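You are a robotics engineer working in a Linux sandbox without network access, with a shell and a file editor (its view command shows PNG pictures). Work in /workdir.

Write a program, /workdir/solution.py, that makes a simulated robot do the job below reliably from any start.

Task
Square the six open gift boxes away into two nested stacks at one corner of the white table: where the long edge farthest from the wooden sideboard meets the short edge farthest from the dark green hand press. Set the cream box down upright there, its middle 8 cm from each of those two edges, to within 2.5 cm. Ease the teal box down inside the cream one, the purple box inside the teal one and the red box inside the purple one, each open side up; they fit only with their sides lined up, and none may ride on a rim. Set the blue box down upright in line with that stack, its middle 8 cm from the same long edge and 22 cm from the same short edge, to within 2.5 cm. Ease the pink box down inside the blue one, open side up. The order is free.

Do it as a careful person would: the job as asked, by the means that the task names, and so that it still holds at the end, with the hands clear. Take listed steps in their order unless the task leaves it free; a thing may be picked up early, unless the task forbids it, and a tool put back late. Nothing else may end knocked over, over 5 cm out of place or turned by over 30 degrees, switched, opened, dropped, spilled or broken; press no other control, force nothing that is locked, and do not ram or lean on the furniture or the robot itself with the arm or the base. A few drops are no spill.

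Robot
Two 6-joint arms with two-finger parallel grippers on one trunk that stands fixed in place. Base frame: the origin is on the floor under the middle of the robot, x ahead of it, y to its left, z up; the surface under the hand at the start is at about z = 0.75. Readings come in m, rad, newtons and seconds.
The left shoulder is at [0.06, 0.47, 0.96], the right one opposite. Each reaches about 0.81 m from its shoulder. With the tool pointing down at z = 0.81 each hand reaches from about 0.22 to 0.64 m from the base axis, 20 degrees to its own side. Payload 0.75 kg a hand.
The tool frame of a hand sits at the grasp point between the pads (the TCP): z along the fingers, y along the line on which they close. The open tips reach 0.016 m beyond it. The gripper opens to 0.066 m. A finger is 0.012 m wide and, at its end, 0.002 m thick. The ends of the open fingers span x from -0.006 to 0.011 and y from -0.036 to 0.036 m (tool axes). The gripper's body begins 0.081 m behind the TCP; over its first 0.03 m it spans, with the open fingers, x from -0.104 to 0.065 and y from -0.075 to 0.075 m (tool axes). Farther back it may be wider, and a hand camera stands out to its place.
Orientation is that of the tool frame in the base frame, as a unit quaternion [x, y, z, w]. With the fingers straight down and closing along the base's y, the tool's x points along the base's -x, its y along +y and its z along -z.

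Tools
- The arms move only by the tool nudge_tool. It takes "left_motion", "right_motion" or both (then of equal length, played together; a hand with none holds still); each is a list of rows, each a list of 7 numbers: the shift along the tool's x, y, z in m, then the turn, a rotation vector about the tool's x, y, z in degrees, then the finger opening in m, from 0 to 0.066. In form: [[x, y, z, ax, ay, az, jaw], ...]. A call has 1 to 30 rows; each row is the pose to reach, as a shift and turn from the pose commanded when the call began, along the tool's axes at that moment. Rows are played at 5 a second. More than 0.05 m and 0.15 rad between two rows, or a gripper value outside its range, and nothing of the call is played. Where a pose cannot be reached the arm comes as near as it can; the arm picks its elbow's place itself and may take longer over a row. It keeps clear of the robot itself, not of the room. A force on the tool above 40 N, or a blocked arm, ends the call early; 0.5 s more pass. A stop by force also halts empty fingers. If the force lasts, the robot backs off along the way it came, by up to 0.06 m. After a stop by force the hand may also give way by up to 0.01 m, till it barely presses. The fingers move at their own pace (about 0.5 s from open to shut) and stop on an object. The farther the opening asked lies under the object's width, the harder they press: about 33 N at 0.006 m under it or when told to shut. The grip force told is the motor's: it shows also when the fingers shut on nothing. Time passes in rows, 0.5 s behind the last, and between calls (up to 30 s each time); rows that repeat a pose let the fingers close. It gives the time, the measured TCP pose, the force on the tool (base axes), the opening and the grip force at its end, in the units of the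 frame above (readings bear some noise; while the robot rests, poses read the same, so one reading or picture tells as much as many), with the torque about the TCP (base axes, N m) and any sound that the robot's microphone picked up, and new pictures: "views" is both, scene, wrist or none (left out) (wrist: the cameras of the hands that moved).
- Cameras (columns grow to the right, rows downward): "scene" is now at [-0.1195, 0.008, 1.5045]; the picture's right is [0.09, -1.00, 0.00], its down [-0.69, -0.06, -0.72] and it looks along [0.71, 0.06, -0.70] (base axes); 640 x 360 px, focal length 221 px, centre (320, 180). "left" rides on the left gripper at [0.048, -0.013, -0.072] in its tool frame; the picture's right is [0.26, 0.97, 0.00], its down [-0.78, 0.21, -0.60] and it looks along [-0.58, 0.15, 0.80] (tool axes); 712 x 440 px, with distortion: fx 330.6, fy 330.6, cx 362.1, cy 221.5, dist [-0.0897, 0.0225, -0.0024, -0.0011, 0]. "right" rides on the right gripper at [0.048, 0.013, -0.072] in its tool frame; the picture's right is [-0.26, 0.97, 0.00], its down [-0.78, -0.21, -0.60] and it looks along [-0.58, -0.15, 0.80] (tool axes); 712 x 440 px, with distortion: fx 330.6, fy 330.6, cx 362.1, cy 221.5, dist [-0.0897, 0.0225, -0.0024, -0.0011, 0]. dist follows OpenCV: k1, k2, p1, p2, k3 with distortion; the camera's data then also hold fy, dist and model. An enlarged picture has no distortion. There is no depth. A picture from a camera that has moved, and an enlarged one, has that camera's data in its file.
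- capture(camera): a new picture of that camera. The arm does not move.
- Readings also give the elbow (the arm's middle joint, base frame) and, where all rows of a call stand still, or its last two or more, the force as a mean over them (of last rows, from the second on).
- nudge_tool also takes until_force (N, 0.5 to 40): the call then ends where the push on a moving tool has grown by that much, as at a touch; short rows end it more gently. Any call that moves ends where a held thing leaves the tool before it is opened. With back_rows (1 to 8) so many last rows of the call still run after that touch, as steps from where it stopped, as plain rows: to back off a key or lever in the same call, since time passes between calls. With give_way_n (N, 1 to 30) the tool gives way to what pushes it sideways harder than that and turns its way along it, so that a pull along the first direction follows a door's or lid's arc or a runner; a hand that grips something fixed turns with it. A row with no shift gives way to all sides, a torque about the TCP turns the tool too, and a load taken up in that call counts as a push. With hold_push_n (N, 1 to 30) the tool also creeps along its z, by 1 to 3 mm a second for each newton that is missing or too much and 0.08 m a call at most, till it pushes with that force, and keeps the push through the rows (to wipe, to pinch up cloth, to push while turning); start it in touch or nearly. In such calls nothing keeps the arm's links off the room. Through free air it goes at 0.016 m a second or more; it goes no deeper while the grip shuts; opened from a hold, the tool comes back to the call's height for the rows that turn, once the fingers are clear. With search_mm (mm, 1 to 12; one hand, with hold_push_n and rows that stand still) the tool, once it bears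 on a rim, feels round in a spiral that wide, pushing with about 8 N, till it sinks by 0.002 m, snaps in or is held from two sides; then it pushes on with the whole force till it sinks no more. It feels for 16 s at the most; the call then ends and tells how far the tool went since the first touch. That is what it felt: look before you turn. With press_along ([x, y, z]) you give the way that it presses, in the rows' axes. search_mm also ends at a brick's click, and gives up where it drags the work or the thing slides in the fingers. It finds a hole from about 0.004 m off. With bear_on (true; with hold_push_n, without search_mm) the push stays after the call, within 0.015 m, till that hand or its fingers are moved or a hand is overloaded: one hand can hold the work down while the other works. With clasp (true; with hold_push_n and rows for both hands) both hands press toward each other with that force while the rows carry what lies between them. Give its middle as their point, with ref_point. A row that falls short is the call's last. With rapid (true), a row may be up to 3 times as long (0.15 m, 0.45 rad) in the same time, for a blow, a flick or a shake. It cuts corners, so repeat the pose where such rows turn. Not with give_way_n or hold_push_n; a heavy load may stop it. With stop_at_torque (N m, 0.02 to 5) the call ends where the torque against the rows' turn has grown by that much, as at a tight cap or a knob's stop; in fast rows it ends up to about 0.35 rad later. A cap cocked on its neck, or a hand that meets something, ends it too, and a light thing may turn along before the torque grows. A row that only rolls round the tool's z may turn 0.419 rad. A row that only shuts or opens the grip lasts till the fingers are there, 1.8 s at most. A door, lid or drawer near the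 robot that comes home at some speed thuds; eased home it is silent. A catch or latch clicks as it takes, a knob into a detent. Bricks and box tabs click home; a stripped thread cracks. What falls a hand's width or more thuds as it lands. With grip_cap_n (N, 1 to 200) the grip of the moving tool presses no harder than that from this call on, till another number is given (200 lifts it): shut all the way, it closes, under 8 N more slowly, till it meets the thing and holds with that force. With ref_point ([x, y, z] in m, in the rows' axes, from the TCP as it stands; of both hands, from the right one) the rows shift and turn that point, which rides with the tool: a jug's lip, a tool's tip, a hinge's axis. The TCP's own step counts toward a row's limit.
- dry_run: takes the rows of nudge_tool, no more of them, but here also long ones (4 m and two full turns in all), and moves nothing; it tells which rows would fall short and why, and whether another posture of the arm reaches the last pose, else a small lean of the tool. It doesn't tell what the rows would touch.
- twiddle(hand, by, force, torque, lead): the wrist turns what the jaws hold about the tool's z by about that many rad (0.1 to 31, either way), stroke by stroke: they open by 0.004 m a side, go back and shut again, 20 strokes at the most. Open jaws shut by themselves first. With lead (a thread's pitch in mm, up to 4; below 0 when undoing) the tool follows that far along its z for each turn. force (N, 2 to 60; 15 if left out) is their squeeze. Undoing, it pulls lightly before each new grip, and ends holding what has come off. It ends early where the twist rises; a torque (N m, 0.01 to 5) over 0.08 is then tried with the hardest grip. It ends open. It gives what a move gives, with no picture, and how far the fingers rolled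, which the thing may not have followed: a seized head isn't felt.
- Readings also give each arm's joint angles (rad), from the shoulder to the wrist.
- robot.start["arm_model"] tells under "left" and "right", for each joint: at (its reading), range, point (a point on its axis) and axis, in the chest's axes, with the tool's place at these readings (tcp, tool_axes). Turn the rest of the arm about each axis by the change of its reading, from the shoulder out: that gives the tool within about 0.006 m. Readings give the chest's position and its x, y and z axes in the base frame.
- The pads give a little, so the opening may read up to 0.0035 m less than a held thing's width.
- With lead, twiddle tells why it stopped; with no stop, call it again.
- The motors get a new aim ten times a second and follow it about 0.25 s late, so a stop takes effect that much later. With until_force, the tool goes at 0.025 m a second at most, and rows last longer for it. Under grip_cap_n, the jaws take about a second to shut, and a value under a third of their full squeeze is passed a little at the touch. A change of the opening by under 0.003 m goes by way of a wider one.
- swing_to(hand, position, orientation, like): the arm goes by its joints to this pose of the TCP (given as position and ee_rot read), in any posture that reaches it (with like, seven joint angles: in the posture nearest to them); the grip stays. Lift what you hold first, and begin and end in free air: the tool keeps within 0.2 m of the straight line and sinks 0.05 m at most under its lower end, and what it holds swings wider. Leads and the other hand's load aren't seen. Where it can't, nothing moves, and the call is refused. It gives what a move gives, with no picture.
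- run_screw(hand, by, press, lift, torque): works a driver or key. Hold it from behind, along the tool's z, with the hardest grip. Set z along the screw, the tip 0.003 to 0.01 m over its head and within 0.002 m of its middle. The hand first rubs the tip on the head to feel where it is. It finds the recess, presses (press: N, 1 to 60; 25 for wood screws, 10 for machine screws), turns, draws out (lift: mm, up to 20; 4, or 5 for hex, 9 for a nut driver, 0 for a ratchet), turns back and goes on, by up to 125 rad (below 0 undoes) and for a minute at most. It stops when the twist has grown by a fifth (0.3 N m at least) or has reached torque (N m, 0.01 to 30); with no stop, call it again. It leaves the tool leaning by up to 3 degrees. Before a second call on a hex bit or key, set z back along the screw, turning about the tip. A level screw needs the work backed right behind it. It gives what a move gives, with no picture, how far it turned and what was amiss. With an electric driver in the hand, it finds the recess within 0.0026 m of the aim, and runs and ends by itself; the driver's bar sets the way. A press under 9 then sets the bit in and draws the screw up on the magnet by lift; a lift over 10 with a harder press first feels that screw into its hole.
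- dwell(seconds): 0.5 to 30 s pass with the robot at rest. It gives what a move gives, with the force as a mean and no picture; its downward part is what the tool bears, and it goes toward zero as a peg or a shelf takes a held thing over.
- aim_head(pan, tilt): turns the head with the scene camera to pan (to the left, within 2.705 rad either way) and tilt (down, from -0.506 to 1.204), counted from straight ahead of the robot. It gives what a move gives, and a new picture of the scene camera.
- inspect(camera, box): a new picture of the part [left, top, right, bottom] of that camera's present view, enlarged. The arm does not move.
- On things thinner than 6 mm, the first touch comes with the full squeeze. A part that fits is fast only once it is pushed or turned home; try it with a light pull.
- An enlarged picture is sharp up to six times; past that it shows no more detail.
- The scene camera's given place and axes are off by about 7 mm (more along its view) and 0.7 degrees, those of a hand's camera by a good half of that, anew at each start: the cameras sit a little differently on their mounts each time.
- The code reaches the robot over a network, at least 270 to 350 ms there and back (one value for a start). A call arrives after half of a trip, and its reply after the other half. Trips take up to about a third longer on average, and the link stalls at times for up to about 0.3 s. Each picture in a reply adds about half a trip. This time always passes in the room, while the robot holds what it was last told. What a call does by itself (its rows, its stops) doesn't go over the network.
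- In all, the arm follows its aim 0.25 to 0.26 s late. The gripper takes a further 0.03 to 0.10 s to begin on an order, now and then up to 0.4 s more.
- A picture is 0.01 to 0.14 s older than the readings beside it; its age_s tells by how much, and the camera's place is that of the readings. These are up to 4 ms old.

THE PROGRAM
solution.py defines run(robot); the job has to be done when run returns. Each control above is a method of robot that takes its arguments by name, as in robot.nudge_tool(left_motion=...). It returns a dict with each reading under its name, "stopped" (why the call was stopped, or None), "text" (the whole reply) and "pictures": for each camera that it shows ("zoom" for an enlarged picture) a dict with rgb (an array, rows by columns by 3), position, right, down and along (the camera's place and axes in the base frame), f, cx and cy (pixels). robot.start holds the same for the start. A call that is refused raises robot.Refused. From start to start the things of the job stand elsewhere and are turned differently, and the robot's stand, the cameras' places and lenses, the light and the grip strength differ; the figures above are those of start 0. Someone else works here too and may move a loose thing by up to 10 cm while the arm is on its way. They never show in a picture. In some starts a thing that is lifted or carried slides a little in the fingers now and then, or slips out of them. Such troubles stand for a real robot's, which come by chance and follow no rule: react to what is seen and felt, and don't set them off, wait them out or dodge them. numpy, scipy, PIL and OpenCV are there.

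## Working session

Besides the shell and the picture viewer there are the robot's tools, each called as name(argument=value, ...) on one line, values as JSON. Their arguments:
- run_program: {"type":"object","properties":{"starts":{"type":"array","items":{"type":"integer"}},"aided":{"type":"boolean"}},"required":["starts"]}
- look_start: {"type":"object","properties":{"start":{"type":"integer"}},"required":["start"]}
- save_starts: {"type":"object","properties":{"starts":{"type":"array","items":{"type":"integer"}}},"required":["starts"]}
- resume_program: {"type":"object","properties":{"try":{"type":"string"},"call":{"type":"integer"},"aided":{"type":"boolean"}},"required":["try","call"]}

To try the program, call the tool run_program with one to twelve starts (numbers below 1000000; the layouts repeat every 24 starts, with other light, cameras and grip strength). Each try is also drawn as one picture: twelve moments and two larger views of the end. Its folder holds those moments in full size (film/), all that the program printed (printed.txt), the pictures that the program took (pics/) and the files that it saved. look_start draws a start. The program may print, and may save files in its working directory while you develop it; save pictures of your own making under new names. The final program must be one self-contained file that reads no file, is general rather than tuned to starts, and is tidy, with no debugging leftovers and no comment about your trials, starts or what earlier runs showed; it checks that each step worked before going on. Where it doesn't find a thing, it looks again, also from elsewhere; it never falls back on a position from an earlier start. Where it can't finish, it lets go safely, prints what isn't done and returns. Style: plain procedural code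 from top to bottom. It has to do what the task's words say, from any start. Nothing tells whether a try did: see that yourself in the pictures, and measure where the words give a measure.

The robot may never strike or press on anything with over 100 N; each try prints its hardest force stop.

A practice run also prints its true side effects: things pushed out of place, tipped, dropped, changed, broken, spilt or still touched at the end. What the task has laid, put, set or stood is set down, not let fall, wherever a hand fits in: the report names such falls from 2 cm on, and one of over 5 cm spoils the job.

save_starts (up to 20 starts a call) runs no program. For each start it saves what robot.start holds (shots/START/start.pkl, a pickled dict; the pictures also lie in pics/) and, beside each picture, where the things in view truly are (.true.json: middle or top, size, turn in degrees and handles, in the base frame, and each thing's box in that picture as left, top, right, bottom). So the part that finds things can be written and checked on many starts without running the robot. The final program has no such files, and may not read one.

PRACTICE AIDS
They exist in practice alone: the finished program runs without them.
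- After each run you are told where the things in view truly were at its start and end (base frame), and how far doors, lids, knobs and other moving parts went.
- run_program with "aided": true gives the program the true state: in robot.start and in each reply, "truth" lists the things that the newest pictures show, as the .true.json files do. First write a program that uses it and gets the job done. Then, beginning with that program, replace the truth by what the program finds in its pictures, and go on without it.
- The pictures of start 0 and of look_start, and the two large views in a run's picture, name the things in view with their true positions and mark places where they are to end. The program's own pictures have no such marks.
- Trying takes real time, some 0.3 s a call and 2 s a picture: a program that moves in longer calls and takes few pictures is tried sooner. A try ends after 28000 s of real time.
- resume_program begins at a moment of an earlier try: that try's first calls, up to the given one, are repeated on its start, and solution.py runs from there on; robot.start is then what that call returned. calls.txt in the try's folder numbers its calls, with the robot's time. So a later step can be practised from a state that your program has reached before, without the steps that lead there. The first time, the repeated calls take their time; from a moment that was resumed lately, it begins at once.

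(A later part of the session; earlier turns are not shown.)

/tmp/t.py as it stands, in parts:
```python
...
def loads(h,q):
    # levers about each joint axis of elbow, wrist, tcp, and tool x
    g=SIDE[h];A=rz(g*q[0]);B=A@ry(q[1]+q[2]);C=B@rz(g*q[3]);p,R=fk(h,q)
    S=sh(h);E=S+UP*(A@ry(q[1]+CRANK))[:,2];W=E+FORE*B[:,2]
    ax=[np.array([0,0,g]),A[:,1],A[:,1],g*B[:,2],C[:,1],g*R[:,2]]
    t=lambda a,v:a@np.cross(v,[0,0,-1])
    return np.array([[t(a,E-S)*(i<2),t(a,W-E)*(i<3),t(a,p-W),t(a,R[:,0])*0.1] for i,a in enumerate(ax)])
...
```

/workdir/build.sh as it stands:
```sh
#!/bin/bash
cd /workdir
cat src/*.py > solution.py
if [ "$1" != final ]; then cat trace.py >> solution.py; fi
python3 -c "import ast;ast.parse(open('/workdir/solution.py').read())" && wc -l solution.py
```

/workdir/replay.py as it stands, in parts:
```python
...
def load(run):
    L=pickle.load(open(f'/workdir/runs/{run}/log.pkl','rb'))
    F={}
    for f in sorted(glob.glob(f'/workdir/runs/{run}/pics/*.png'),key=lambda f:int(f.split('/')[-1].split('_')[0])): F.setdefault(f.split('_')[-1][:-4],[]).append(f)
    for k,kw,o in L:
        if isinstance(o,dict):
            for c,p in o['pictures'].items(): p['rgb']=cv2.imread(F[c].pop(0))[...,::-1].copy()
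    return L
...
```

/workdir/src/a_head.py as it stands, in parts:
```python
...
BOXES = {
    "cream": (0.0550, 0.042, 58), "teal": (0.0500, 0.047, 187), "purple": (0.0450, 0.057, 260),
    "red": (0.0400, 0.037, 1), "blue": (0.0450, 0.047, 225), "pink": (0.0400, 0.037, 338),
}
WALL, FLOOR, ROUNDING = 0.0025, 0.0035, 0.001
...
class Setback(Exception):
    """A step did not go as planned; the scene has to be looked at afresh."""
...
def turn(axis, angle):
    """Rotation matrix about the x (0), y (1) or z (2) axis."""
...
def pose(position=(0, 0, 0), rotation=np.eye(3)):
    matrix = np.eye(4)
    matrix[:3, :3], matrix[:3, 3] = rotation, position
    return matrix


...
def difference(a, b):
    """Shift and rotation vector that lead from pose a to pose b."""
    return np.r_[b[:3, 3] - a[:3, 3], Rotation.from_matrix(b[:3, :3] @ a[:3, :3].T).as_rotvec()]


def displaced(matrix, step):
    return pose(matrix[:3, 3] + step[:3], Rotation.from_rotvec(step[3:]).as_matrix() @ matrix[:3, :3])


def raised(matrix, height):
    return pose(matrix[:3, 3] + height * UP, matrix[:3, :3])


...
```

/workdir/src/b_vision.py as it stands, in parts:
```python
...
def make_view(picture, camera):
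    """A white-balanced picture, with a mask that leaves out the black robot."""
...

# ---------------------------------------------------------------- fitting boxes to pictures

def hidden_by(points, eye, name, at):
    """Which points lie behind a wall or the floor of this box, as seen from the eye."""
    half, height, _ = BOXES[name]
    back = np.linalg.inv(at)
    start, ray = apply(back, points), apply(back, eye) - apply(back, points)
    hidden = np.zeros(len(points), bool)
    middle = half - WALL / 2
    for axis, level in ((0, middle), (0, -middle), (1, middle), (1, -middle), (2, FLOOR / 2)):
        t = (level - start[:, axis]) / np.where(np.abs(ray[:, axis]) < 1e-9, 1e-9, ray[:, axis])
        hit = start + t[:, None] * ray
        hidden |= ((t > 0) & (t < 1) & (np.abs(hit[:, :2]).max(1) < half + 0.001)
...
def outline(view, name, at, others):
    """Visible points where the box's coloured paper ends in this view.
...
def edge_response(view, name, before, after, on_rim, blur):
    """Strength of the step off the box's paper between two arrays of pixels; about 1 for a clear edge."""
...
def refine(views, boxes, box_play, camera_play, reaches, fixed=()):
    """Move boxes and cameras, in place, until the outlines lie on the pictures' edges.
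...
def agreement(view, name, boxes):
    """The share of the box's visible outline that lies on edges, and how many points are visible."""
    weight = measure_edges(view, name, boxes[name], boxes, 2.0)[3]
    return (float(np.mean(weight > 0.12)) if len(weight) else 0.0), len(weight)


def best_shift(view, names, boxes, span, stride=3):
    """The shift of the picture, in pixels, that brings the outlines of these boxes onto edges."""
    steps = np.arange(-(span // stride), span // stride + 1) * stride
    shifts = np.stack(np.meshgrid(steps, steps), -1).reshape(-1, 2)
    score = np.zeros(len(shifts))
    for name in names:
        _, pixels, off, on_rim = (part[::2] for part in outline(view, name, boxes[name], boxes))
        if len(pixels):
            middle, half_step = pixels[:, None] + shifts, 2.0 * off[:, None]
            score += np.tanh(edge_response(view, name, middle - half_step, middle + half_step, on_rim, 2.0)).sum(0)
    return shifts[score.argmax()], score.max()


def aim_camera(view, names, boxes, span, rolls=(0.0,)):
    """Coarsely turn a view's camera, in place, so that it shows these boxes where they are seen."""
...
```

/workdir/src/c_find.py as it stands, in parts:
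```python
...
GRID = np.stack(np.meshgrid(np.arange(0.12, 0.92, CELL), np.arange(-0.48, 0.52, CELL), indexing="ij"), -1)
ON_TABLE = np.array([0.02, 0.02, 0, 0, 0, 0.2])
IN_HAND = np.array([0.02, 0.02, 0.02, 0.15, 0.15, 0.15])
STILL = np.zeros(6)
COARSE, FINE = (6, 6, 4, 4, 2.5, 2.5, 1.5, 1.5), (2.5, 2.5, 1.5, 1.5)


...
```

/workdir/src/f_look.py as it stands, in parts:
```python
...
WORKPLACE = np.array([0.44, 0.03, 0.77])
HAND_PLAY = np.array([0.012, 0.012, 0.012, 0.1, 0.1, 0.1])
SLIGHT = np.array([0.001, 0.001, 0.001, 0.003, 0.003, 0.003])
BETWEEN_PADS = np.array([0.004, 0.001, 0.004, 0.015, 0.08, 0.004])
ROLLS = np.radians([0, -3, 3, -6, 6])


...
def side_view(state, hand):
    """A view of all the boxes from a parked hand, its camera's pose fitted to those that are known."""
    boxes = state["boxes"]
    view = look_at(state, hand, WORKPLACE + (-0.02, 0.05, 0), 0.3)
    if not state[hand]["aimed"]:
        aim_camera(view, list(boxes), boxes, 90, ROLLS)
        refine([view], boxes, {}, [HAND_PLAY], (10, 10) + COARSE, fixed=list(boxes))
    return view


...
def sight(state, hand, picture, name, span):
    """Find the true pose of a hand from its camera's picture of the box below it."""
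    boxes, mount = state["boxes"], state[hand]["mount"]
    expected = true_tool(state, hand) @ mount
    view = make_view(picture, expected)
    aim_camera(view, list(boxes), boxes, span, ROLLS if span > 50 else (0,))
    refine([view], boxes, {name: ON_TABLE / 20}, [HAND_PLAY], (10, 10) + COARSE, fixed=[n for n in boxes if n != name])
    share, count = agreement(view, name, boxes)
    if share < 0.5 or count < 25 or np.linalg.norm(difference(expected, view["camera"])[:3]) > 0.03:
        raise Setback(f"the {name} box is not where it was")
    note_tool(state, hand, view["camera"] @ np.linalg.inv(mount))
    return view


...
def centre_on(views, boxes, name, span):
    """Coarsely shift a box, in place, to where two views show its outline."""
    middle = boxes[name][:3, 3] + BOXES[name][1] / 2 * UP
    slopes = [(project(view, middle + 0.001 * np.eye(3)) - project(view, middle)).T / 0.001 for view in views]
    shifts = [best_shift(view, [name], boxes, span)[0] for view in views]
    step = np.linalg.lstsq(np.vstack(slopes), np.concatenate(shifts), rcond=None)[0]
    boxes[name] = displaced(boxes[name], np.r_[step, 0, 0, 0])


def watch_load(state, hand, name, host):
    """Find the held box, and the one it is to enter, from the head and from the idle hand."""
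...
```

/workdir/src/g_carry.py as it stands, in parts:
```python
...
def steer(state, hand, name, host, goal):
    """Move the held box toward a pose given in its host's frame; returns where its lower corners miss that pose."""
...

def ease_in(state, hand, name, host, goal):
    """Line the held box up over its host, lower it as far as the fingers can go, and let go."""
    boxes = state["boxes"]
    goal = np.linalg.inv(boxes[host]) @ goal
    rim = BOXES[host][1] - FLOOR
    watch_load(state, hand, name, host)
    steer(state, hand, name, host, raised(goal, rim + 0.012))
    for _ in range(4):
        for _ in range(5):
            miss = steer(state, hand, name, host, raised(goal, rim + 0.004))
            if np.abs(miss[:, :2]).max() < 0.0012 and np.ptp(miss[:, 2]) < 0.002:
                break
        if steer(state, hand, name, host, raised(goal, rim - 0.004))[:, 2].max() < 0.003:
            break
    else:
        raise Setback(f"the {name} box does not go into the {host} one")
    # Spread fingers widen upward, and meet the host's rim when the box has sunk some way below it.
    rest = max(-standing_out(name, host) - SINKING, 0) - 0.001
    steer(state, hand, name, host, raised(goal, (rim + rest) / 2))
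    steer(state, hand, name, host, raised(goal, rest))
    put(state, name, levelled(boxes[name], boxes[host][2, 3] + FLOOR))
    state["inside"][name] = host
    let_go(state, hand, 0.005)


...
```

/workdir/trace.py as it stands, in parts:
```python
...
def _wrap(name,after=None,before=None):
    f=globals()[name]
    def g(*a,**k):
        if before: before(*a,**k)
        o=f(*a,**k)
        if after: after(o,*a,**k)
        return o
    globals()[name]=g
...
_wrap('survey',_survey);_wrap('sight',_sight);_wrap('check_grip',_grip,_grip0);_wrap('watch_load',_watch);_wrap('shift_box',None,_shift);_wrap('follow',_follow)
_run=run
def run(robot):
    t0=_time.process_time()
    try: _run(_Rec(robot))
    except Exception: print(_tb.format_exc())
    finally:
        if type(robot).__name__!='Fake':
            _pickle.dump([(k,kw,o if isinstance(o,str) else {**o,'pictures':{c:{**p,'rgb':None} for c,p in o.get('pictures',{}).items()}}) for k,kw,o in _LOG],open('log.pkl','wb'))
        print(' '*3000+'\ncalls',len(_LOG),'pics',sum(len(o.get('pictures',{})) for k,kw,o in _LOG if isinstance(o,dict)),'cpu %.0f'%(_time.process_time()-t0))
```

```bash
cd /workdir && python3 - <<'EOF'
import re
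p='src/b_vision.py';s=open(p).read()
i=s.index('def best_shift(')
s=s[:i]+'''def likely_shifts(view, names, boxes, span, stride=2):
    """Shifts of the picture, in pixels, that bring the outlines of these boxes near edges; the best first."""
    steps = np.arange(-(span // stride), span // stride + 1) * stride
    shifts = np.stack(np.meshgrid(steps, steps), -1)
    score = np.zeros(shifts.shape[:2])
    for name in names:
        _, pixels, off, on_rim = (part[::2] for part in outline(view, name, boxes[name], boxes))
        near = np.abs(pixels - view["centre"]).max(1) < view["centre"][0] + span
        if near.any():
            middle, half_step = pixels[near, None] + shifts.reshape(-1, 2), 1.3 * off[near, None]
            response = np.tanh(edge_response(view, name, middle - half_step, middle + half_step, on_rim[near], 1.2))
            for row in response.astype(np.float32).reshape(-1, *score.shape):
                score += sum(cv2.dilate(row, np.ones((size, size), np.uint8)) for size in (3, 7))
    score = cv2.GaussianBlur(score, (0, 0), 1.0) * (1 - 0.15 * (shifts ** 2).sum(2) / span ** 2)
    peaks = np.argwhere(score >= cv2.dilate(score, np.ones((9, 9), np.uint8)))
    return sorted(((score[i, j], shifts[i, j]) for i, j in peaks), key=lambda peak: -peak[0])[:3]


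def likely_cameras(view, boxes, span, rolls):
    """Turns of a view's camera that bring the outlines of the boxes near edges; the best first."""
    trials = []
    for roll in rolls:
        camera = view["camera"] @ pose(rotation=turn(2, roll))
        for score, shift in likely_shifts({**view, "camera": camera}, list(boxes), boxes, span):
            swing = Rotation.from_rotvec(np.r_[shift[1], -shift[0], 0] / view["f"]).as_matrix()
            trials.append((score, camera @ pose(rotation=swing)))
    return [camera for _, camera in sorted(trials, key=lambda trial: -trial[0])]
'''
open(p,'w').write(s)
EOF
cat > t11.py <<'EOF'
import pickle,glob,time,sys
from dev import *
U=np.array([1e3]*3+[57.3]*3)
rng=np.random.default_rng(0)
def fit(view,boxes,name,span,rolls,R):
    given=view['camera'];out=[]
    for cam in likely_cameras(view,boxes,span,rolls)[:5]+[given]:
        v={**view,'camera':cam};b=dict(boxes)
        refine([v], b, {name: ON_TABLE / 20}, [HAND_PLAY], R, fixed=[n for n in boxes if n != name])
        out.append((agreement(v,name,b)[0],v['camera']))
    return out
for f in sorted(glob.glob('v/sights_*.pkl'))[int(sys.argv[1])::2]:
  for k,c in enumerate(pickle.load(open(f,'rb'))):
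    if c['span']<90: continue
    boxes=c['boxes'];name=c['name']
    for rep in range(3):
        e=c['exp'] if rep==0 else displaced(c['cam'] if c['cam'] is not None else c['exp'],rng.normal(size=6)*[.007,.007,.007,.04,.04,.04])
        t=time.time()
        o=fit(make_view(c['pic'],e),boxes,name,90,np.radians([0,-4,4]),(14,14,10,10)+COARSE)
        print(c['run'],k,name,'old','%.2f'%c['ag'][0] if c['cam'] is not None else 'FAIL',np.array([a for a,_ in o]),difference(e,max(o,key=lambda x:x[0])[1])*U,'%.1fs'%(time.time()-t))
EOF
(python3 t11.py 0 > v/o0.txt & python3 t11.py 1 > v/o1.txt; wait); cat v/o0.txt v/o1.txt | cut -c5-130
```

```text
start10 0 cream old FAIL [0.79 0.78 0.78 0.32 0.17 0.79] [-0.42  8.36  1.46  1.12 -0.88  0.07] 1.5s
start10 0 cream old FAIL [0.78 0.78 0.78 0.31 0.35 0.79] [-1.29  9.27 -3.    0.89  0.36 -0.75] 1.4s
start10 0 cream old FAIL [0.78 0.78 0.78 0.34 0.15 0.78] [-9.36  1.83  6.38  4.    0.59 -0.01] 1.3s
start10 1 cream old 0.90 [0.9  0.9  0.9  0.38 0.16 0.9 ] [-0.1   7.14  1.84  1.03 -1.    0.19] 1.3s
start10 1 cream old 0.90 [0.9  0.9  0.9  0.18 0.14 0.45] [15.84  1.53  8.56  1.66  1.14  0.75] 1.3s
start10 1 cream old 0.90 [0.9  0.9  0.9  0.28 0.32 0.44] [-2.86 -7.21  0.86 -3.15  1.52 -0.81] 1.3s
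start10 5 teal old 0.90 [0.9 0.9 0.9 0.9 0.9 0.9] [-1.34  3.84  1.62  0.76 -0.34  0.22] 1.8s
start10 5 teal old 0.90 [0.9  0.9  0.9  0.16 0.23 0.9 ] [-6.33 -0.65  5.19  2.11  1.05 -0.51] 1.8s
start10 5 teal old 0.90 [0.9  0.9  0.9  0.9  0.11 0.9 ] [ 7.03  1.47  1.1  -1.24 -0.5  -0.81] 1.8s
start10 10 purple old 0.95 [0.95 0.95 0.95 0.24 0.   0.95] [-2.37  6.55  3.2   0.74 -0.67  0.37] 1.4s
start10 10 purple old 0.95 [0.93 0.93 0.95 0.94 0.24 0.95] [ 4.46  1.39 -5.33 -3.45  2.84 -3.46] 1.4s
start10 10 purple old 0.95 [0.95 0.95 0.95 0.29 0.12 0.95] [-9.88 -8.24 -2.68  0.83 -3.31 -4.46] 1.4s
start10 14 red old 0.95 [0.95 0.95 0.95 0.95 0.41 0.95] [ 1.71 -1.32  1.86  0.01 -0.62  0.09] 1.4s
start10 14 red old 0.95 [0.95 0.99 0.95 0.95 1.   0.94] [-7.79 -0.23  0.9   0.01  1.76 -1.72] 1.3s
start10 14 red old 0.95 [0.95 0.95 0.25 0.3  0.09 0.95] [ 8.94 -2.76 -3.01 -1.6   2.7   1.52] 1.4s
start10 18 red old 1.00 [1.   1.   1.   1.   0.32 1.  ] [ 1.25  7.05  0.04  1.58 -0.14  0.11] 1.2s
start10 18 red old 1.00 [1.   1.   1.   1.   0.14 1.  ] [  3.     8.19 -12.16   1.13  -0.76   0.58] 1.3s
start10 18 red old 1.00 [1.   1.   1.   0.53 0.14 1.  ] [-10.95  -9.08  -4.41   5.03  -0.11  -1.55] 1.2s
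start10 22 blue old 0.80 [0.81 0.8  0.81 0.64 0.79 0.81] [-1.33  2.78  4.04  0.75  0.35 -0.09] 1.2s
start10 22 blue old 0.80 [0.81 0.88 0.81 0.81 0.48 0.01] [ -5.8    2.6  -10.85   3.42   2.24  -2.05] 1.2s
start10 22 blue old 0.80 [0.49 0.82 0.69 0.12 0.05 0.83] [ -0.44 -13.8   -1.26   1.44   0.84   2.51] 1.2s
start10 26 pink old 0.97 [0.97 0.97 0.97 0.31 0.2  0.97] [-1.9  -0.62 -0.05  0.1  -0.95 -0.14] 1.4s
start10 26 pink old 0.97 [0.97 0.97 0.97 0.16 0.26 0.35] [ 8.71 -4.39 -4.1  -2.96  1.69 -3.89] 1.4s
start10 26 pink old 0.97 [0.97 0.97 0.97 0.31 0.2  0.97] [  1.9  -10.96   3.     1.69  -0.59  -2.37] 1.4s
start10 30 pink old 1.00 [1.   0.99 0.99 0.12 0.09 1.  ] [-2.11  8.48  1.29  1.38 -0.78  0.22] 1.4s
start10 30 pink old 1.00 [0.99 1.   0.99 0.47 0.26 0.37] [-1.13  4.1   9.36  3.22 -1.15 -2.27] 1.4s
start10 30 pink old 1.00 [1.   1.   1.   0.27 0.   1.  ] [ 1.08  7.54 -6.09  2.93  1.61 -1.42] 1.4s
start3 0 cream old 0.89 [0.89 0.89 0.88 0.89 0.2  0.89] [-6.98  2.08  0.82  0.12  0.64  0.27] 1.3s
start3 0 cream old 0.89 [0.89 0.89 0.89 0.89 0.25 0.88] [15.43 -2.78  4.07 -0.23  0.11 -0.43] 1.2s
start3 0 cream old 0.89 [0.89 0.89 0.89 0.03 0.16 0.89] [-4.93  5.2  -9.9  -1.64 -1.94 -2.66] 1.2s
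start3 4 teal old 0.88 [0.88 0.88 0.88 0.37 0.32 0.88] [-6.45  0.68  0.25 -0.26  0.25  0.45] 1.7s
start3 4 teal old 0.88 [0.88 0.88 0.88 0.88 0.33 0.88] [-5.49 -5.9  -0.53  3.27  0.31  1.76] 1.7s
start3 4 teal old 0.88 [0.88 0.88 0.88 0.34 0.23 0.88] [ 9.89 -1.79  3.95  2.35  2.37 -0.61] 1.6s
start3 8 purple old 0.98 [0.98 0.98 0.98 0.27 0.37 0.98] [-5.53  6.47 -1.75 -1.91  0.48 -0.3 ] 1.4s
start3 8 purple old 0.98 [0.98 0.98 0.06 0.41 0.98 0.5 ] [-2.62 -9.11  0.03 -2.42 -3.23 -2.63] 1.4s
start3 8 purple old 0.98 [0.98 0.98 0.98 0.98 0.   0.66] [16.28 -8.41 -2.44 -1.01 -0.9  -0.86] 1.5s
start3 12 red old 0.96 [0.96 0.95 0.96 0.22 0.17 0.96] [-0.47 -7.33 -5.22  0.42  2.06 -1.13] 1.0s
start3 12 red old 0.96 [0.96 0.96 0.96 0.96 0.07 0.95] [-2.18  2.13 13.49  0.37  1.87 -2.47] 1.0s
start3 12 red old 0.96 [0.96 0.96 0.96 0.16 0.17 0.96] [ 1.95 -0.8   6.04  1.24  0.02  3.41] 1.0s
start3 16 red old 0.96 [0.96 0.96 0.96 0.1  0.27 0.96] [-0.53  1.53  6.32  0.73  3.12 -0.02] 0.9s
start3 16 red old 0.96 [0.96 0.96 0.96 0.96 0.14 0.96] [ 1.41  0.68  8.58  5.5  -0.53  0.06] 0.9s
start3 16 red old 0.96 [0.96 0.96 0.96 0.26 0.17 0.96] [  7.14   1.4  -12.04   0.24   0.49   2.84] 0.9s
start3 20 red old 1.00 [1.   1.   1.   0.05 0.24 1.  ] [-5.78  7.2   0.61 -1.32  0.33  0.23] 1.2s
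start3 20 red old 1.00 [1.   1.   1.   0.   0.01 1.  ] [-11.33  -6.01  -7.38  -0.22  -2.06  -0.8 ] 1.1s
start3 20 red old 1.00 [1.   1.   1.   1.   0.21 0.34] [ 5.03  1.83  9.81 -2.77  6.77  1.64] 1.1s
start3 26 blue old 0.79 [0.79 0.79 0.79 0.26 0.25 0.79] [ 0.19  3.89  8.89 -0.33  3.2  -0.31] 0.8s
start3 26 blue old 0.79 [0.79 0.78 0.78 0.21 0.26 0.79] [ 1.44  7.18 -4.07  0.51  1.04 -1.17] 0.9s
start3 26 blue old 0.79 [0.79 0.79 0.79 0.1  0.25 0.79] [ 3.4  -9.57 -2.4   1.09  4.46  2.99] 0.9s
start3 30 pink old FAIL [1.   1.   1.   0.47 0.48 1.  ] [ -3.87  -8.6  -10.45  -0.37   0.65  -0.88] 0.7s
start3 30 pink old FAIL [1.   1.   1.   1.   0.15 0.51] [-11.29  -8.49  -8.4   -4.03   3.67   0.52] 0.7s
start3 30 pink old FAIL [1.   1.   1.   0.32 0.2  0.49] [ -0.75 -12.26  -5.88   0.92   4.24  -2.61] 0.8s
start3 31 pink old FAIL [1.   1.   1.   0.51 0.5  1.  ] [-3.17 -9.01 -9.57 -0.2   0.58 -0.81] 0.7s
start3 31 pink old FAIL [1.   1.   1.   0.21 0.28 0.47] [ -8.68  -6.01 -10.69   2.84   1.67  -3.93] 0.8s
start3 31 pink old FAIL [1.   1.   1.   0.24 0.23 0.  ] [ -4.5  -23.58  -4.21  -2.     0.88  -2.27] 0.8s
start3 32 pink old 1.00 [1.   1.   1.   0.47 0.46 1.  ] [ -3.15  -9.65 -10.27   0.01   0.63  -0.88] 0.7s
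start3 32 pink old 1.00 [1.   1.   1.   0.26 0.25 1.  ] [ 0.22  2.91  6.08 -6.7   0.23  4.69] 0.8s
start3 32 pink old 1.00 [1.   1.   1.   0.3  0.18 0.35] [ 4.38 -4.74  3.42 -3.13 -2.34  0.34] 0.8s
start2 0 cream old 0.97 [0.97 0.97 0.27 0.98 0.21 0.37] [ 0.28  0.62 -1.53 -2.01  4.24 -0.55] 1.5s
start2 0 cream old 0.97 [0.97 0.97 0.97 0.98 0.13 0.97] [-0.85  0.92 -4.46 -0.24  1.24 -0.83] 1.3s
start2 0 cream old 0.97 [0.98 0.98 0.98 0.28 0.06 0.98] [-8.5  -6.26  4.84  2.84  1.5  -0.18] 1.4s
start2 4 teal old 0.89 [0.89 0.88 0.89 0.11 0.06 0.88] [-0.57  1.73  3.61 -2.    3.3  -0.6 ] 1.3s
start2 4 teal old 0.89 [0.88 0.88 0.87 0.27 0.   0.45] [16.19  1.55  8.66  1.67  1.22  0.73] 1.3s
start2 4 teal old 0.89 [0.88 0.88 0.89 0.17 0.06 0.35] [-2.85 -7.25  0.92 -3.14  1.54 -0.81] 1.3s
start2 8 purple old 0.95 [0.96 0.95 0.96 0.95 0.   0.96] [-4.51  2.29 -0.07 -0.71  2.46 -0.46] 1.6s
start2 8 purple old 0.95 [0.96 0.96 0.96 0.96 0.   0.95] [-6.35 -0.62  5.18  2.11  1.05 -0.5 ] 1.5s
start2 8 purple old 0.95 [0.96 0.96 0.52 0.95 0.96 0.96] [ 6.86  1.63  1.06 -1.27 -0.53 -0.8 ] 1.5s
start2 12 red old 0.97 [0.97 0.97 0.96 0.97 0.22 0.97] [-2.92 -0.64 -1.99 -0.68  0.11 -0.73] 1.4s
start2 12 red old 0.97 [0.97 0.97 0.97 0.29 0.33 0.91] [ 4.43  0.92 -5.43 -3.44  2.86 -3.48] 1.3s
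start2 12 red old 0.97 [0.97 0.97 0.97 0.5  0.97 0.97] [-9.34 -5.45 -1.83  0.72 -3.33 -4.49] 1.3s
start2 16 red old 1.00 [1.   1.   1.   1.   0.46 1.  ] [-2.45  1.14  3.96 -1.77  2.36  0.24] 1.2s
start2 16 red old 1.00 [1.   1.   1.   1.   0.43 1.  ] [-12.32  -9.05  -2.5    2.75   0.07  -1.48] 1.2s
start2 16 red old 1.00 [1.  1.  1.  1.  0.5 1. ] [ 8.58 -2.81 -2.97 -1.6   2.63  1.47] 1.2s
start2 20 blue old 1.00 [1.   1.   1.   0.25 0.23 1.  ] [-6.69 -1.16  6.14  0.29  1.9  -0.27] 0.7s
start2 20 blue old 1.00 [1.   1.   1.   0.31 0.31 1.  ] [  2.9    6.5  -10.96   1.71  -0.6    0.69] 0.7s
start2 20 blue old 1.00 [1.   1.   1.   0.58 0.57 1.  ] [-10.84  -8.87  -4.32   5.    -0.06  -1.66] 0.7s
start2 22 blue old 0.89 [0.88 0.88 0.88 0.3  0.13 0.89] [-5.3   0.25 -2.69 -2.01  1.8  -0.34] 1.3s
start2 22 blue old 0.89 [0.89 0.91 0.89 0.03 0.   0.  ] [ 1.44  2.57 -7.64  3.47  4.38 -2.11] 1.3s
start2 22 blue old 0.89 [0.89 0.88 0.89 0.28 0.26 0.89] [ -0.63 -13.98  -1.42   1.44   0.78   2.5 ] 1.3s
start2 27 pink old 0.98 [0.98 0.98 0.98 0.58 0.6  0.98] [-2.33 -7.17 -5.56  0.93 -0.51 -0.11] 0.7s
start2 27 pink old 0.98 [0.98 0.98 0.59 0.98 0.58 0.25] [ 8.65 -4.24 -4.02 -3.06  1.65 -3.87] 0.7s
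start2 27 pink old 0.98 [0.98 0.98 0.98 0.59 0.58 0.98] [  1.73 -10.75   3.08   1.59  -0.65  -2.39] 0.7s
start2 31 pink old 1.00 [1.   1.   1.   0.49 0.33 1.  ] [-3.21  2.78  3.57 -1.82  2.04  0.14] 1.2s
start2 31 pink old 1.00 [1.   1.   1.   0.42 0.36 0.38] [-1.14  4.08  9.38  3.22 -1.16 -2.27] 1.3s
start2 31 pink old 1.00 [1.   1.   1.   0.48 0.43 0.5 ] [ 1.07  7.51 -6.1   2.93  1.61 -1.43] 1.3s
start9 0 cream old 0.95 [0.95 0.93 0.94 0.95 0.26 0.92] [-4.33  5.98  3.43  1.38 -2.73  0.62] 1.3s
start9 0 cream old 0.95 [0.93 0.93 0.93 0.92 0.31 0.93] [15.35 -2.61  3.98 -0.27  0.11 -0.42] 1.3s
start9 0 cream old 0.95 [0.95 0.94 0.94 0.94 0.06 0.94] [-4.83  5.32 -9.93 -1.66 -1.93 -2.67] 1.4s
start9 4 teal old 0.97 [0.97 0.97 0.97 0.06 0.17 0.97] [-4.66  2.28  3.08  1.14 -1.9   0.54] 1.7s
start9 4 teal old 0.97 [0.97 0.97 0.97 0.32 0.13 0.97] [-5.51 -5.9  -0.52  3.27  0.31  1.76] 1.7s
start9 4 teal old 0.97 [0.97 0.97 0.97 0.33 0.18 0.97] [ 9.9  -1.79  3.95  2.36  2.38 -0.61] 1.7s
start9 8 purple old 0.88 [0.89 0.88 0.82 0.89 0.89 0.88] [-7.79  4.99  3.18  0.7  -2.86  0.91] 1.4s
start9 8 purple old 0.88 [0.86 0.81 0.82 0.47 0.83 0.49] [-2.7  -9.02  0.06 -2.42 -3.25 -2.61] 1.4s
start9 8 purple old 0.88 [0.86 0.86 0.81 0.86 0.76 0.52] [16.18 -8.22 -2.4  -1.03 -0.92 -0.84] 1.4s
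start9 12 red old FAIL [0.93 0.93 0.93 0.33 0.27 0.93] [-2.47  7.35  1.89  0.64 -1.96  0.02] 0.9s
start9 12 red old FAIL [0.93 0.93 0.93 0.93 0.93 0.93] [-4.76  9.89 15.09  0.9  -0.13 -2.43] 0.9s
start9 12 red old FAIL [0.93 0.93 0.93 0.93 0.93 0.93] [-0.49  6.79  7.76  1.73 -1.97  3.45] 0.9s
start9 13 red old FAIL [0.93 0.92 0.93 0.33 0.27 0.93] [-2.8   6.95  0.78  0.54 -1.77  0.05] 0.9s
start9 13 red old FAIL [0.92 0.92 0.92 0.92 0.92 0.56] [-4.92  7.73  9.01  6.01 -2.96  0.82] 0.9s
start9 13 red old FAIL [0.93 0.93 0.93 0.27 0.28 0.92] [  0.94   8.47 -11.77   0.66  -1.96   3.46] 0.9s
start9 14 red old FAIL [0.92 0.92 0.93 0.34 0.28 0.92] [-2.6   7.62  1.06  0.7  -1.77  0.19] 0.9s
start9 14 red old FAIL [0.95 0.95 0.94 0.01 0.01 0.95] [-13.92   1.22  -6.25   0.61  -3.8   -0.69] 0.9s
start9 14 red old FAIL [0.92 0.92 0.92 0.92 0.92 0.92] [-6.9   8.73 11.29 -1.71  2.65  0.73] 0.9s
start9 15 red old FAIL [0.91 0.93 0.92 0.32 0.27 0.91] [-2.82  7.29  1.36  0.63 -1.83  0.31] 0.9s
start9 15 red old FAIL [0.94 0.94 0.93 0.3  0.22 0.93] [-1.39 14.46 -2.83  1.15 -0.81 -0.86] 0.9s
start9 15 red old FAIL [0.91 0.93 1.   0.92 0.91 0.91] [ 0.3  -2.55 -0.76  1.89  2.57  3.23] 0.9s
start9 16 red old FAIL [0.93 0.93 0.93 0.36 0.27 0.93] [-3.31  7.01  0.72  0.69 -1.71  0.21] 0.9s
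start9 16 red old FAIL [0.93 0.94 0.94 0.94 0.94 0.93] [-10.84   7.37   2.75  -3.09   1.23   1.5 ] 0.9s
start9 16 red old FAIL [0.93 0.93 0.93 0.35 0.29 0.93] [-0.05  2.98  5.27  2.09  1.96 -1.42] 0.9s
start9 17 red old FAIL [0.93 0.93 0.93 0.34 0.28 0.93] [-2.25  7.2   1.33  0.55 -1.9   0.18] 0.9s
start9 17 red old FAIL [0.93 0.93 0.93 0.93 0.93 0.93] [-7.82 10.48  0.27  3.59 -0.78 -2.92] 0.9s
start9 17 red old FAIL [0.93 0.93 0.93 0.36 0.26 0.4 ] [-3.21 -8.7   6.67 -0.83 -1.48 -1.17] 0.9s
```

```bash
cd /workdir && python3 - <<'EOF'
p='src/b_vision.py';s=open(p).read()
i=s.index('def likely_cameras(')
s=s[:i]+'''def place_camera(view, boxes, box_play, span):
    """Fit a hand camera's pose, in place, to the boxes that it shows up to this many pixels off."""
    given, trials, fits = view["camera"], [], []
    for roll in np.radians([0, -4, 4] if span > 50 else [0]):
        camera = given @ pose(rotation=turn(2, roll))
        for score, shift in likely_shifts({**view, "camera": camera}, list(boxes), boxes, span):
            swing = Rotation.from_rotvec(np.r_[shift[1], -shift[0], 0] / view["f"]).as_matrix()
            trials.append((score, camera @ pose(rotation=swing)))
    for _, camera in [(0, given)] + sorted(trials, key=lambda trial: -trial[0])[:3 if span > 50 else 2]:
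        view["camera"], seen = camera, dict(boxes)
        refine([view], seen, box_play, [HAND_PLAY], (14, 14, 10, 10) + COARSE, [n for n in boxes if n not in box_play])
        matched = sum(np.prod(agreement(view, n, seen)) * (3 if n in box_play else 1) for n in boxes)
        fits.append((matched * (1 if fits else 1.05), view["camera"], seen))
    _, view["camera"], seen = max(fits, key=lambda fit: fit[0])
    boxes.update(seen)
'''
s=s.replace('''# ---------------------------------------------------------------- fitting boxes to pictures
''','''# ---------------------------------------------------------------- fitting boxes to pictures

# How far a box or a camera may move in a fit, and the reaches in pixels of a fit's rounds.
ON_TABLE = np.array([0.02, 0.02, 0, 0, 0, 0.2])
IN_HAND = np.array([0.02, 0.02, 0.02, 0.15, 0.15, 0.15])
BETWEEN_PADS = np.array([0.004, 0.001, 0.004, 0.015, 0.08, 0.004])
HAND_PLAY = np.array([0.012, 0.012, 0.012, 0.1, 0.1, 0.1])
SLIGHT = np.array([0.001, 0.001, 0.001, 0.003, 0.003, 0.003])
STILL = np.zeros(6)
COARSE, FINE = (6, 6, 4, 4, 2.5, 2.5, 1.5, 1.5), (2.5, 2.5, 1.5, 1.5)

''')
open(p,'w').write(s)
p='src/c_find.py';s=open(p).read()
s=s.replace('''ON_TABLE = np.array([0.02, 0.02, 0, 0, 0, 0.2])
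IN_HAND = np.array([0.02, 0.02, 0.02, 0.15, 0.15, 0.15])
STILL = np.zeros(6)
COARSE, FINE = (6, 6, 4, 4, 2.5, 2.5, 1.5, 1.5), (2.5, 2.5, 1.5, 1.5)
''','')
open(p,'w').write(s)
p='src/f_look.py';s=open(p).read()
s=s.replace('''HAND_PLAY = np.array([0.012, 0.012, 0.012, 0.1, 0.1, 0.1])
SLIGHT = np.array([0.001, 0.001, 0.001, 0.003, 0.003, 0.003])
BETWEEN_PADS = np.array([0.004, 0.001, 0.004, 0.015, 0.08, 0.004])
ROLLS = np.radians([0, -3, 3, -6, 6])
''','')
s=s.replace('''        aim_camera(view, list(boxes), boxes, 90, ROLLS)
        refine([view], boxes, {}, [HAND_PLAY], (10, 10) + COARSE, fixed=list(boxes))
''','''        place_camera(view, boxes, {}, 90)
''')
s=s.replace('''    aim_camera(view, list(boxes), boxes, span, ROLLS if span > 50 else (0,))
    refine([view], boxes, {name: ON_TABLE / 20}, [HAND_PLAY], (10, 10) + COARSE, fixed=[n for n in boxes if n != name])
''','''    place_camera(view, boxes, {name: ON_TABLE / 20}, span)
''')
s=s.replace('''best_shift(view, [name], boxes, span)[0] for view''','''likely_shifts(view, [name], boxes, span)[0][1] for view''')
open(p,'w').write(s)
p='trace.py';s=open(p).read()
s=s.replace('''_run=run''','''_SNAP=[]
def _snap(tag):
    def f(state,*a,**k):
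        c={k_:(dict(v) if isinstance(v,dict) else v) for k_,v in state.items() if k_ not in('robot','eyes')}
        c['eyes']={n:{k_:v for k_,v in e.items() if k_ not in('image','free','maps')} for n,e in state['eyes'].items()}
        _SNAP.append((len(_LOG)-1,tag,_pickle.loads(_pickle.dumps(c)),[x for x in a if not isinstance(x,dict)]))
    return f
for _f in ('survey','sight','check_grip','watch_load','shift_box'): _wrap(_f,None,_snap(_f))
_run=run''')
s=s.replace('''        print(' '*3000+'\\ncalls\'''','''            _pickle.dump(_SNAP,open('snap.pkl','wb'))
        print('.\\n'*12+'calls\'''')
open(p,'w').write(s)
EOF
tail -5 trace.py; ./build.sh; tail -n 12 runs/012_start2/printed.txt | cut -c1-200; sed -n '/#64 SHIFT/,/#121 survey/p' runs/012_start2/printed.txt | cut -c1-210
```

```text
    finally:
        if type(robot).__name__!='Fake':
            _pickle.dump([(k,kw,o if isinstance(o,str) else {**o,'pictures':{c:{**p,'rgb':None} for c,p in o.get('pictures',{}).items()}}) for k,kw,o in _LOG],open('log.pkl','wb'))
            _pickle.dump(_SNAP,open('snap.pkl','wb'))
        print('.\n'*12+'calls',len(_LOG),'pics',sum(len(o.get('pictures',{})) for k,kw,o in _LOG if isinstance(o,dict)),'cpu %.0f'%(_time.process_time()-t0))
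1206 solution.py
#272   watch pink 0.95:77/0.67:75 rel xy [0.9 0.8] over rim [-3.9 -4.1 -4.3 -4.2] yaw 0.2 host 0.95:85/0.93:84[402.5 101.7] TRUE [0. 0.] z -6 yaw 1 tilt 1 err [-5.7 -6.6  1.4 -1.2 -1.3 -1.6]
#275   watch pink 0.93:55/0.67:51 rel xy [-0.4 -1.1] over rim [-22.2 -22.5 -23.1 -22.7] yaw 0.1 host 0.94:85/0.91:85[402.4 101.8] TRUE [-1. -2.] z -24 yaw 0 tilt 1 err [-6.6 -6.6  0.7 -1.3 -1.3 -1.6]
#278   watch pink 0.69:49/0.57:23 rel xy [2.9 0.7] over rim [-42.2 -41.4 -42.3 -43.1] yaw 0.2 host 0.95:88/0.86:98[402.7 101.7] TRUE [2. 0.] z -43 yaw 0 tilt 1 err [-4.9 -7.   1.2 -0.4 -1.9 -1.5]
#289 survey t=532 corner [320.9 321.1] {'teal': 'cream', 'purple': 'teal', 'red': 'purple', 'pink': 'blue'} errL [-1.8 -7.5 -2.4 -1.2 -3.2 -2.3] errR [-8.9  3.8  7.3  3.9  0.8 -5.4]
      red [406.6 243.  760.5] 1.0 tilt 0.0 0.99:77/0.37:71/0.35:51/1.00:77/1.00:77
      pink [405.6 102.5 753.5] 0.3 tilt 0.0 0.81:114/0.57:77/0.78:78/0.83:114/0.83:114
      purple [405.4 240.6 757. ] 1.1 tilt 0.0 0.88:101/0.71:102/0.86:101/1.00:101/1.00:101
      teal [404.  240.5 753.5] 1.2 tilt 0.0 0.91:53/0.93:41/0.95:41/0.94:53/0.94:53
      cream [403.1 238.4 750. ] 1.2 tilt 0.0 0.74:114/0.89:111/0.65:98/0.87:114/0.84:114
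      blue [403.1 101.9 750. ] 0.3 tilt 0.0 0.92:142/0.82:120/0.93:142/0.97:142/0.97:142
                                                                                                                                                                                                        
calls 290 pics 202 cpu 55
#64 SHIFT purple -> teal left cost 3.1 lean 24 q [ 0.7  0.8  1.2 -0.3  0.7 -2.5] [ 0.6  0.3  2.2 -0.7  0.4 -1.9] mount [3.5 0.2 1.3] {-1: 4, 1: 2}
#65   sight purple 0.95:121 err [-12.   -7.1  -0.7  -1.9  -1.   -2.6] miss [-43.9   7.7  88.7  -1.1   2.2  -0.7]
#66   sight purple 1.00:105 err [-12.   -8.1   0.3  -1.7  -0.9  -2.4] miss [-19.1   2.3  45.3   0.2   0.2  -0.1]
#67   sight purple 0.94:105 err [-11.9  -8.9   0.8  -1.3  -0.7  -2.3] miss [-8.7  2.4 22.8  0.4 -0.1  0.3]
#68   sight purple 0.75:97 err [-12.   -9.    1.3  -1.1  -0.6  -2.2] miss [-0.6 -0.1 -0.   0.2  0.   0.1]
#69   grip purple 0.81:70 w 2.1 change [-0.1  0.   0.7 -0.4 -0.3  0.1] depth 11.7 wall -1.3
#70   grip purple 0.81:72 w 2.1 change [-0.1  0.  -0.6 -0.7 -0.  -0. ] depth 12.2 wall -1.4
#71   grip purple 0.78:64 w 2.1 change [ 0.1  0.2  0.6 -0.2 -0.2  0.1] depth 11.6 wall -1.2
#73   watch purple 0.95:79/0.86:132 rel xy [1.3 0.5] over rim [24.9 24.4 23.5 24. ] yaw -0.2 host 0.94:32/0.88:43[403.9 240.7] TRUE [1. 1.] z 24 yaw 0 tilt 0 err [-12.4  -9.6   0.3  -0.4  -1.2  -2.5]
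#76   watch purple 1.00:65/0.85:116 rel xy [-0.4  0.9] over rim [ 9.7 10.   9.1  8.8] yaw 0.3 host 0.75:12/0.88:24[404.  240.7] TRUE [-1.  1.] z 9 yaw 0 tilt 0 err [-12.4  -9.1  -0.1  -0.2  -1.2  -2.3]
#79   watch purple 0.95:96/0.85:124 rel xy [-1.7  1.1] over rim [1.7 2.3 2.3 1.7] yaw 0.4 host 0.95:43/0.94:35[403.8 240.5] TRUE [-2.  2.] z 2 yaw 1 tilt 0 err [-12.2  -9.    0.1  -0.4  -1.2  -2.5]
#82   watch purple 0.99:78/0.91:110 rel xy [ 3.9 -1.7] over rim [6.8 6.1 6.8 7.6] yaw 0.5 host 0.89:27/0.77:22[403.7 240.5] TRUE [ 3. -1.] z 6 yaw 1 tilt 1 err [-12.   -9.1   0.2  -0.4  -1.4  -2.4]
#85   watch purple 0.94:80/0.88:112 rel xy [-0.1 -0.3] over rim [4.7 4.6 5.  5.1] yaw 0.3 host 0.88:26/0.83:24[403.8 240.4] TRUE [0. 0.] z 4 yaw 0 tilt 1 err [-12.2  -9.2   0.2  -0.4  -1.4  -2.3]
#88   watch purple 0.95:96/0.81:116 rel xy [-0.  -0.2] over rim [-1.1 -1.7 -1.6 -1. ] yaw -0.3 host 0.96:45/0.93:43[403.9 240.6] TRUE [0. 1.] z -2 yaw 0 tilt 1 err [-12.5  -9.1   0.3  -0.3  -1.4  -2.3]
#91   watch purple 0.97:64/0.81:106 rel xy [0.4 2.1] over rim [4.2 4.  3.6 3.8] yaw -0.1 host 0.85:13/0.82:17[403.7 240.5] TRUE [0. 2.] z 4 yaw 0 tilt 0 err [-12.3  -9.2   1.   -0.2  -1.4  -2.4]
#94   watch purple 0.96:96/0.81:118 rel xy [-1.   0.3] over rim [3.9 4.  3.6 3.5] yaw -0.4 host 0.93:44/0.90:30[403.8 240.5] TRUE [-1.  1.] z 4 yaw 0 tilt 0 err [-12.4  -9.2   0.1  -0.3  -1.3  -2.4]
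#97   watch purple 0.99:79/0.83:103 rel xy [ 1.  -1.5] over rim [3.7 3.7 4.4 4.5] yaw 0.3 host 0.88:24/0.82:11[403.8 240.4] TRUE [ 1. -1.] z 3 yaw 1 tilt 1 err [-12.4  -9.2  -0.   -0.3  -1.4  -2.4]
#100   watch purple 0.95:83/0.80:117 rel xy [-2.   1.3] over rim [4.3 4.7 4.3 3.9] yaw -0.1 host 0.90:30/0.89:28[403.8 240.4] TRUE [-2.  1.] z 4 yaw 0 tilt 0 err [-12.7  -8.8   0.4  -0.2  -1.3  -2.3]
#103   watch purple 0.97:79/0.80:106 rel xy [ 0.2 -0.7] over rim [4.2 4.2 4.2 4.3] yaw -0.2 host 0.89:27/0.79:14[403.7 240.4] TRUE [0. 0.] z 4 yaw 0 tilt 0 err [-11.8  -9.5   0.4  -0.3  -1.5  -2.5]
#106   watch purple 0.96:96/0.79:116 rel xy [-0.9 -0.5] over rim [-2.9 -2.9 -2.8 -2.8] yaw 0.1 host 0.93:45/0.95:41[403.9 240.6] TRUE [-1.  0.] z -3 yaw 0 tilt 0 err [-12.1  -9.7   0.7  -0.3  -1.5  -2.3]
#109   watch purple 0.98:61/0.81:93 rel xy [ 1.8 -0.2] over rim [-23.6 -24.8 -25.1 -23.9] yaw 0.1 host 0.93:45/0.93:41[403.8 240.5] TRUE [1. 0.] z -25 yaw 0 tilt 1 err [-13.1  -9.3  -2.6   0.1  -2.1  -2.4]
#112   watch purple 1.00:54/0.74:80 rel xy [ 1.3 -0.7] over rim [-41.6 -42.5 -42.4 -41.6] yaw -0.1 host 0.92:49/0.93:41[404.  240.4] TRUE [1. 0.] z -43 yaw 0 tilt 1 err [-13.1  -9.2  -1.9   0.1  -2.   -2.3]
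#121 survey t=201 corner [320.9 321.1] {'teal': 'cream', 'purple': 'teal'} errL [-3.1 -8.2 -2.4 -1.2 -3.5 -2.2] errR [-7.5  1.9  3.1  4.4  0.8 -5.1]
```

```bash
cd /workdir && python3 - <<'EOF'
p='src/g_carry.py';s=open(p).read()
a=s.index('def ease_in(');b=s.index('    # Spread fingers widen')
s=s[:a]+'''def enter(state, hand, name, host, at_rim):
    """Line the held box up just over its host's rim and dip it in; tells whether all four corners went in."""
    for _ in range(5):
        miss = steer(state, hand, name, host, raised(at_rim, 0.004))
        if np.abs(miss[:, :2]).max() < 0.0014 and np.ptp(miss[:, 2]) < 0.002:
            break
    for depth in (0.004, 0.006):
        miss = steer(state, hand, name, host, raised(at_rim, -depth))
        if miss[:, 2].max() < depth - 0.0015:
            return True
        if np.abs(miss[:, :2]).max() > 0.002:
            break
    return False


def ease_in(state, hand, name, host, goal):
    """Lower the held box into its host as far as the fingers can go, and let go."""
    boxes = state["boxes"]
    goal = np.linalg.inv(boxes[host]) @ goal
    rim = BOXES[host][1] - FLOOR
    watch_load(state, hand, name, host)
    steer(state, hand, name, host, raised(goal, rim + 0.012))
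    if not any(enter(state, hand, name, host, raised(goal, rim)) for _ in range(4)):
        raise Setback(f"the {name} box does not go into the {host} one")
'''+s[b:]
open(p,'w').write(s)
EOF
sed -i "s/print('.\\\\n'\*12+'calls'/print('.\\\\n'*30+'calls'/" trace.py; ./build.sh
```

```text
1214 solution.py
```

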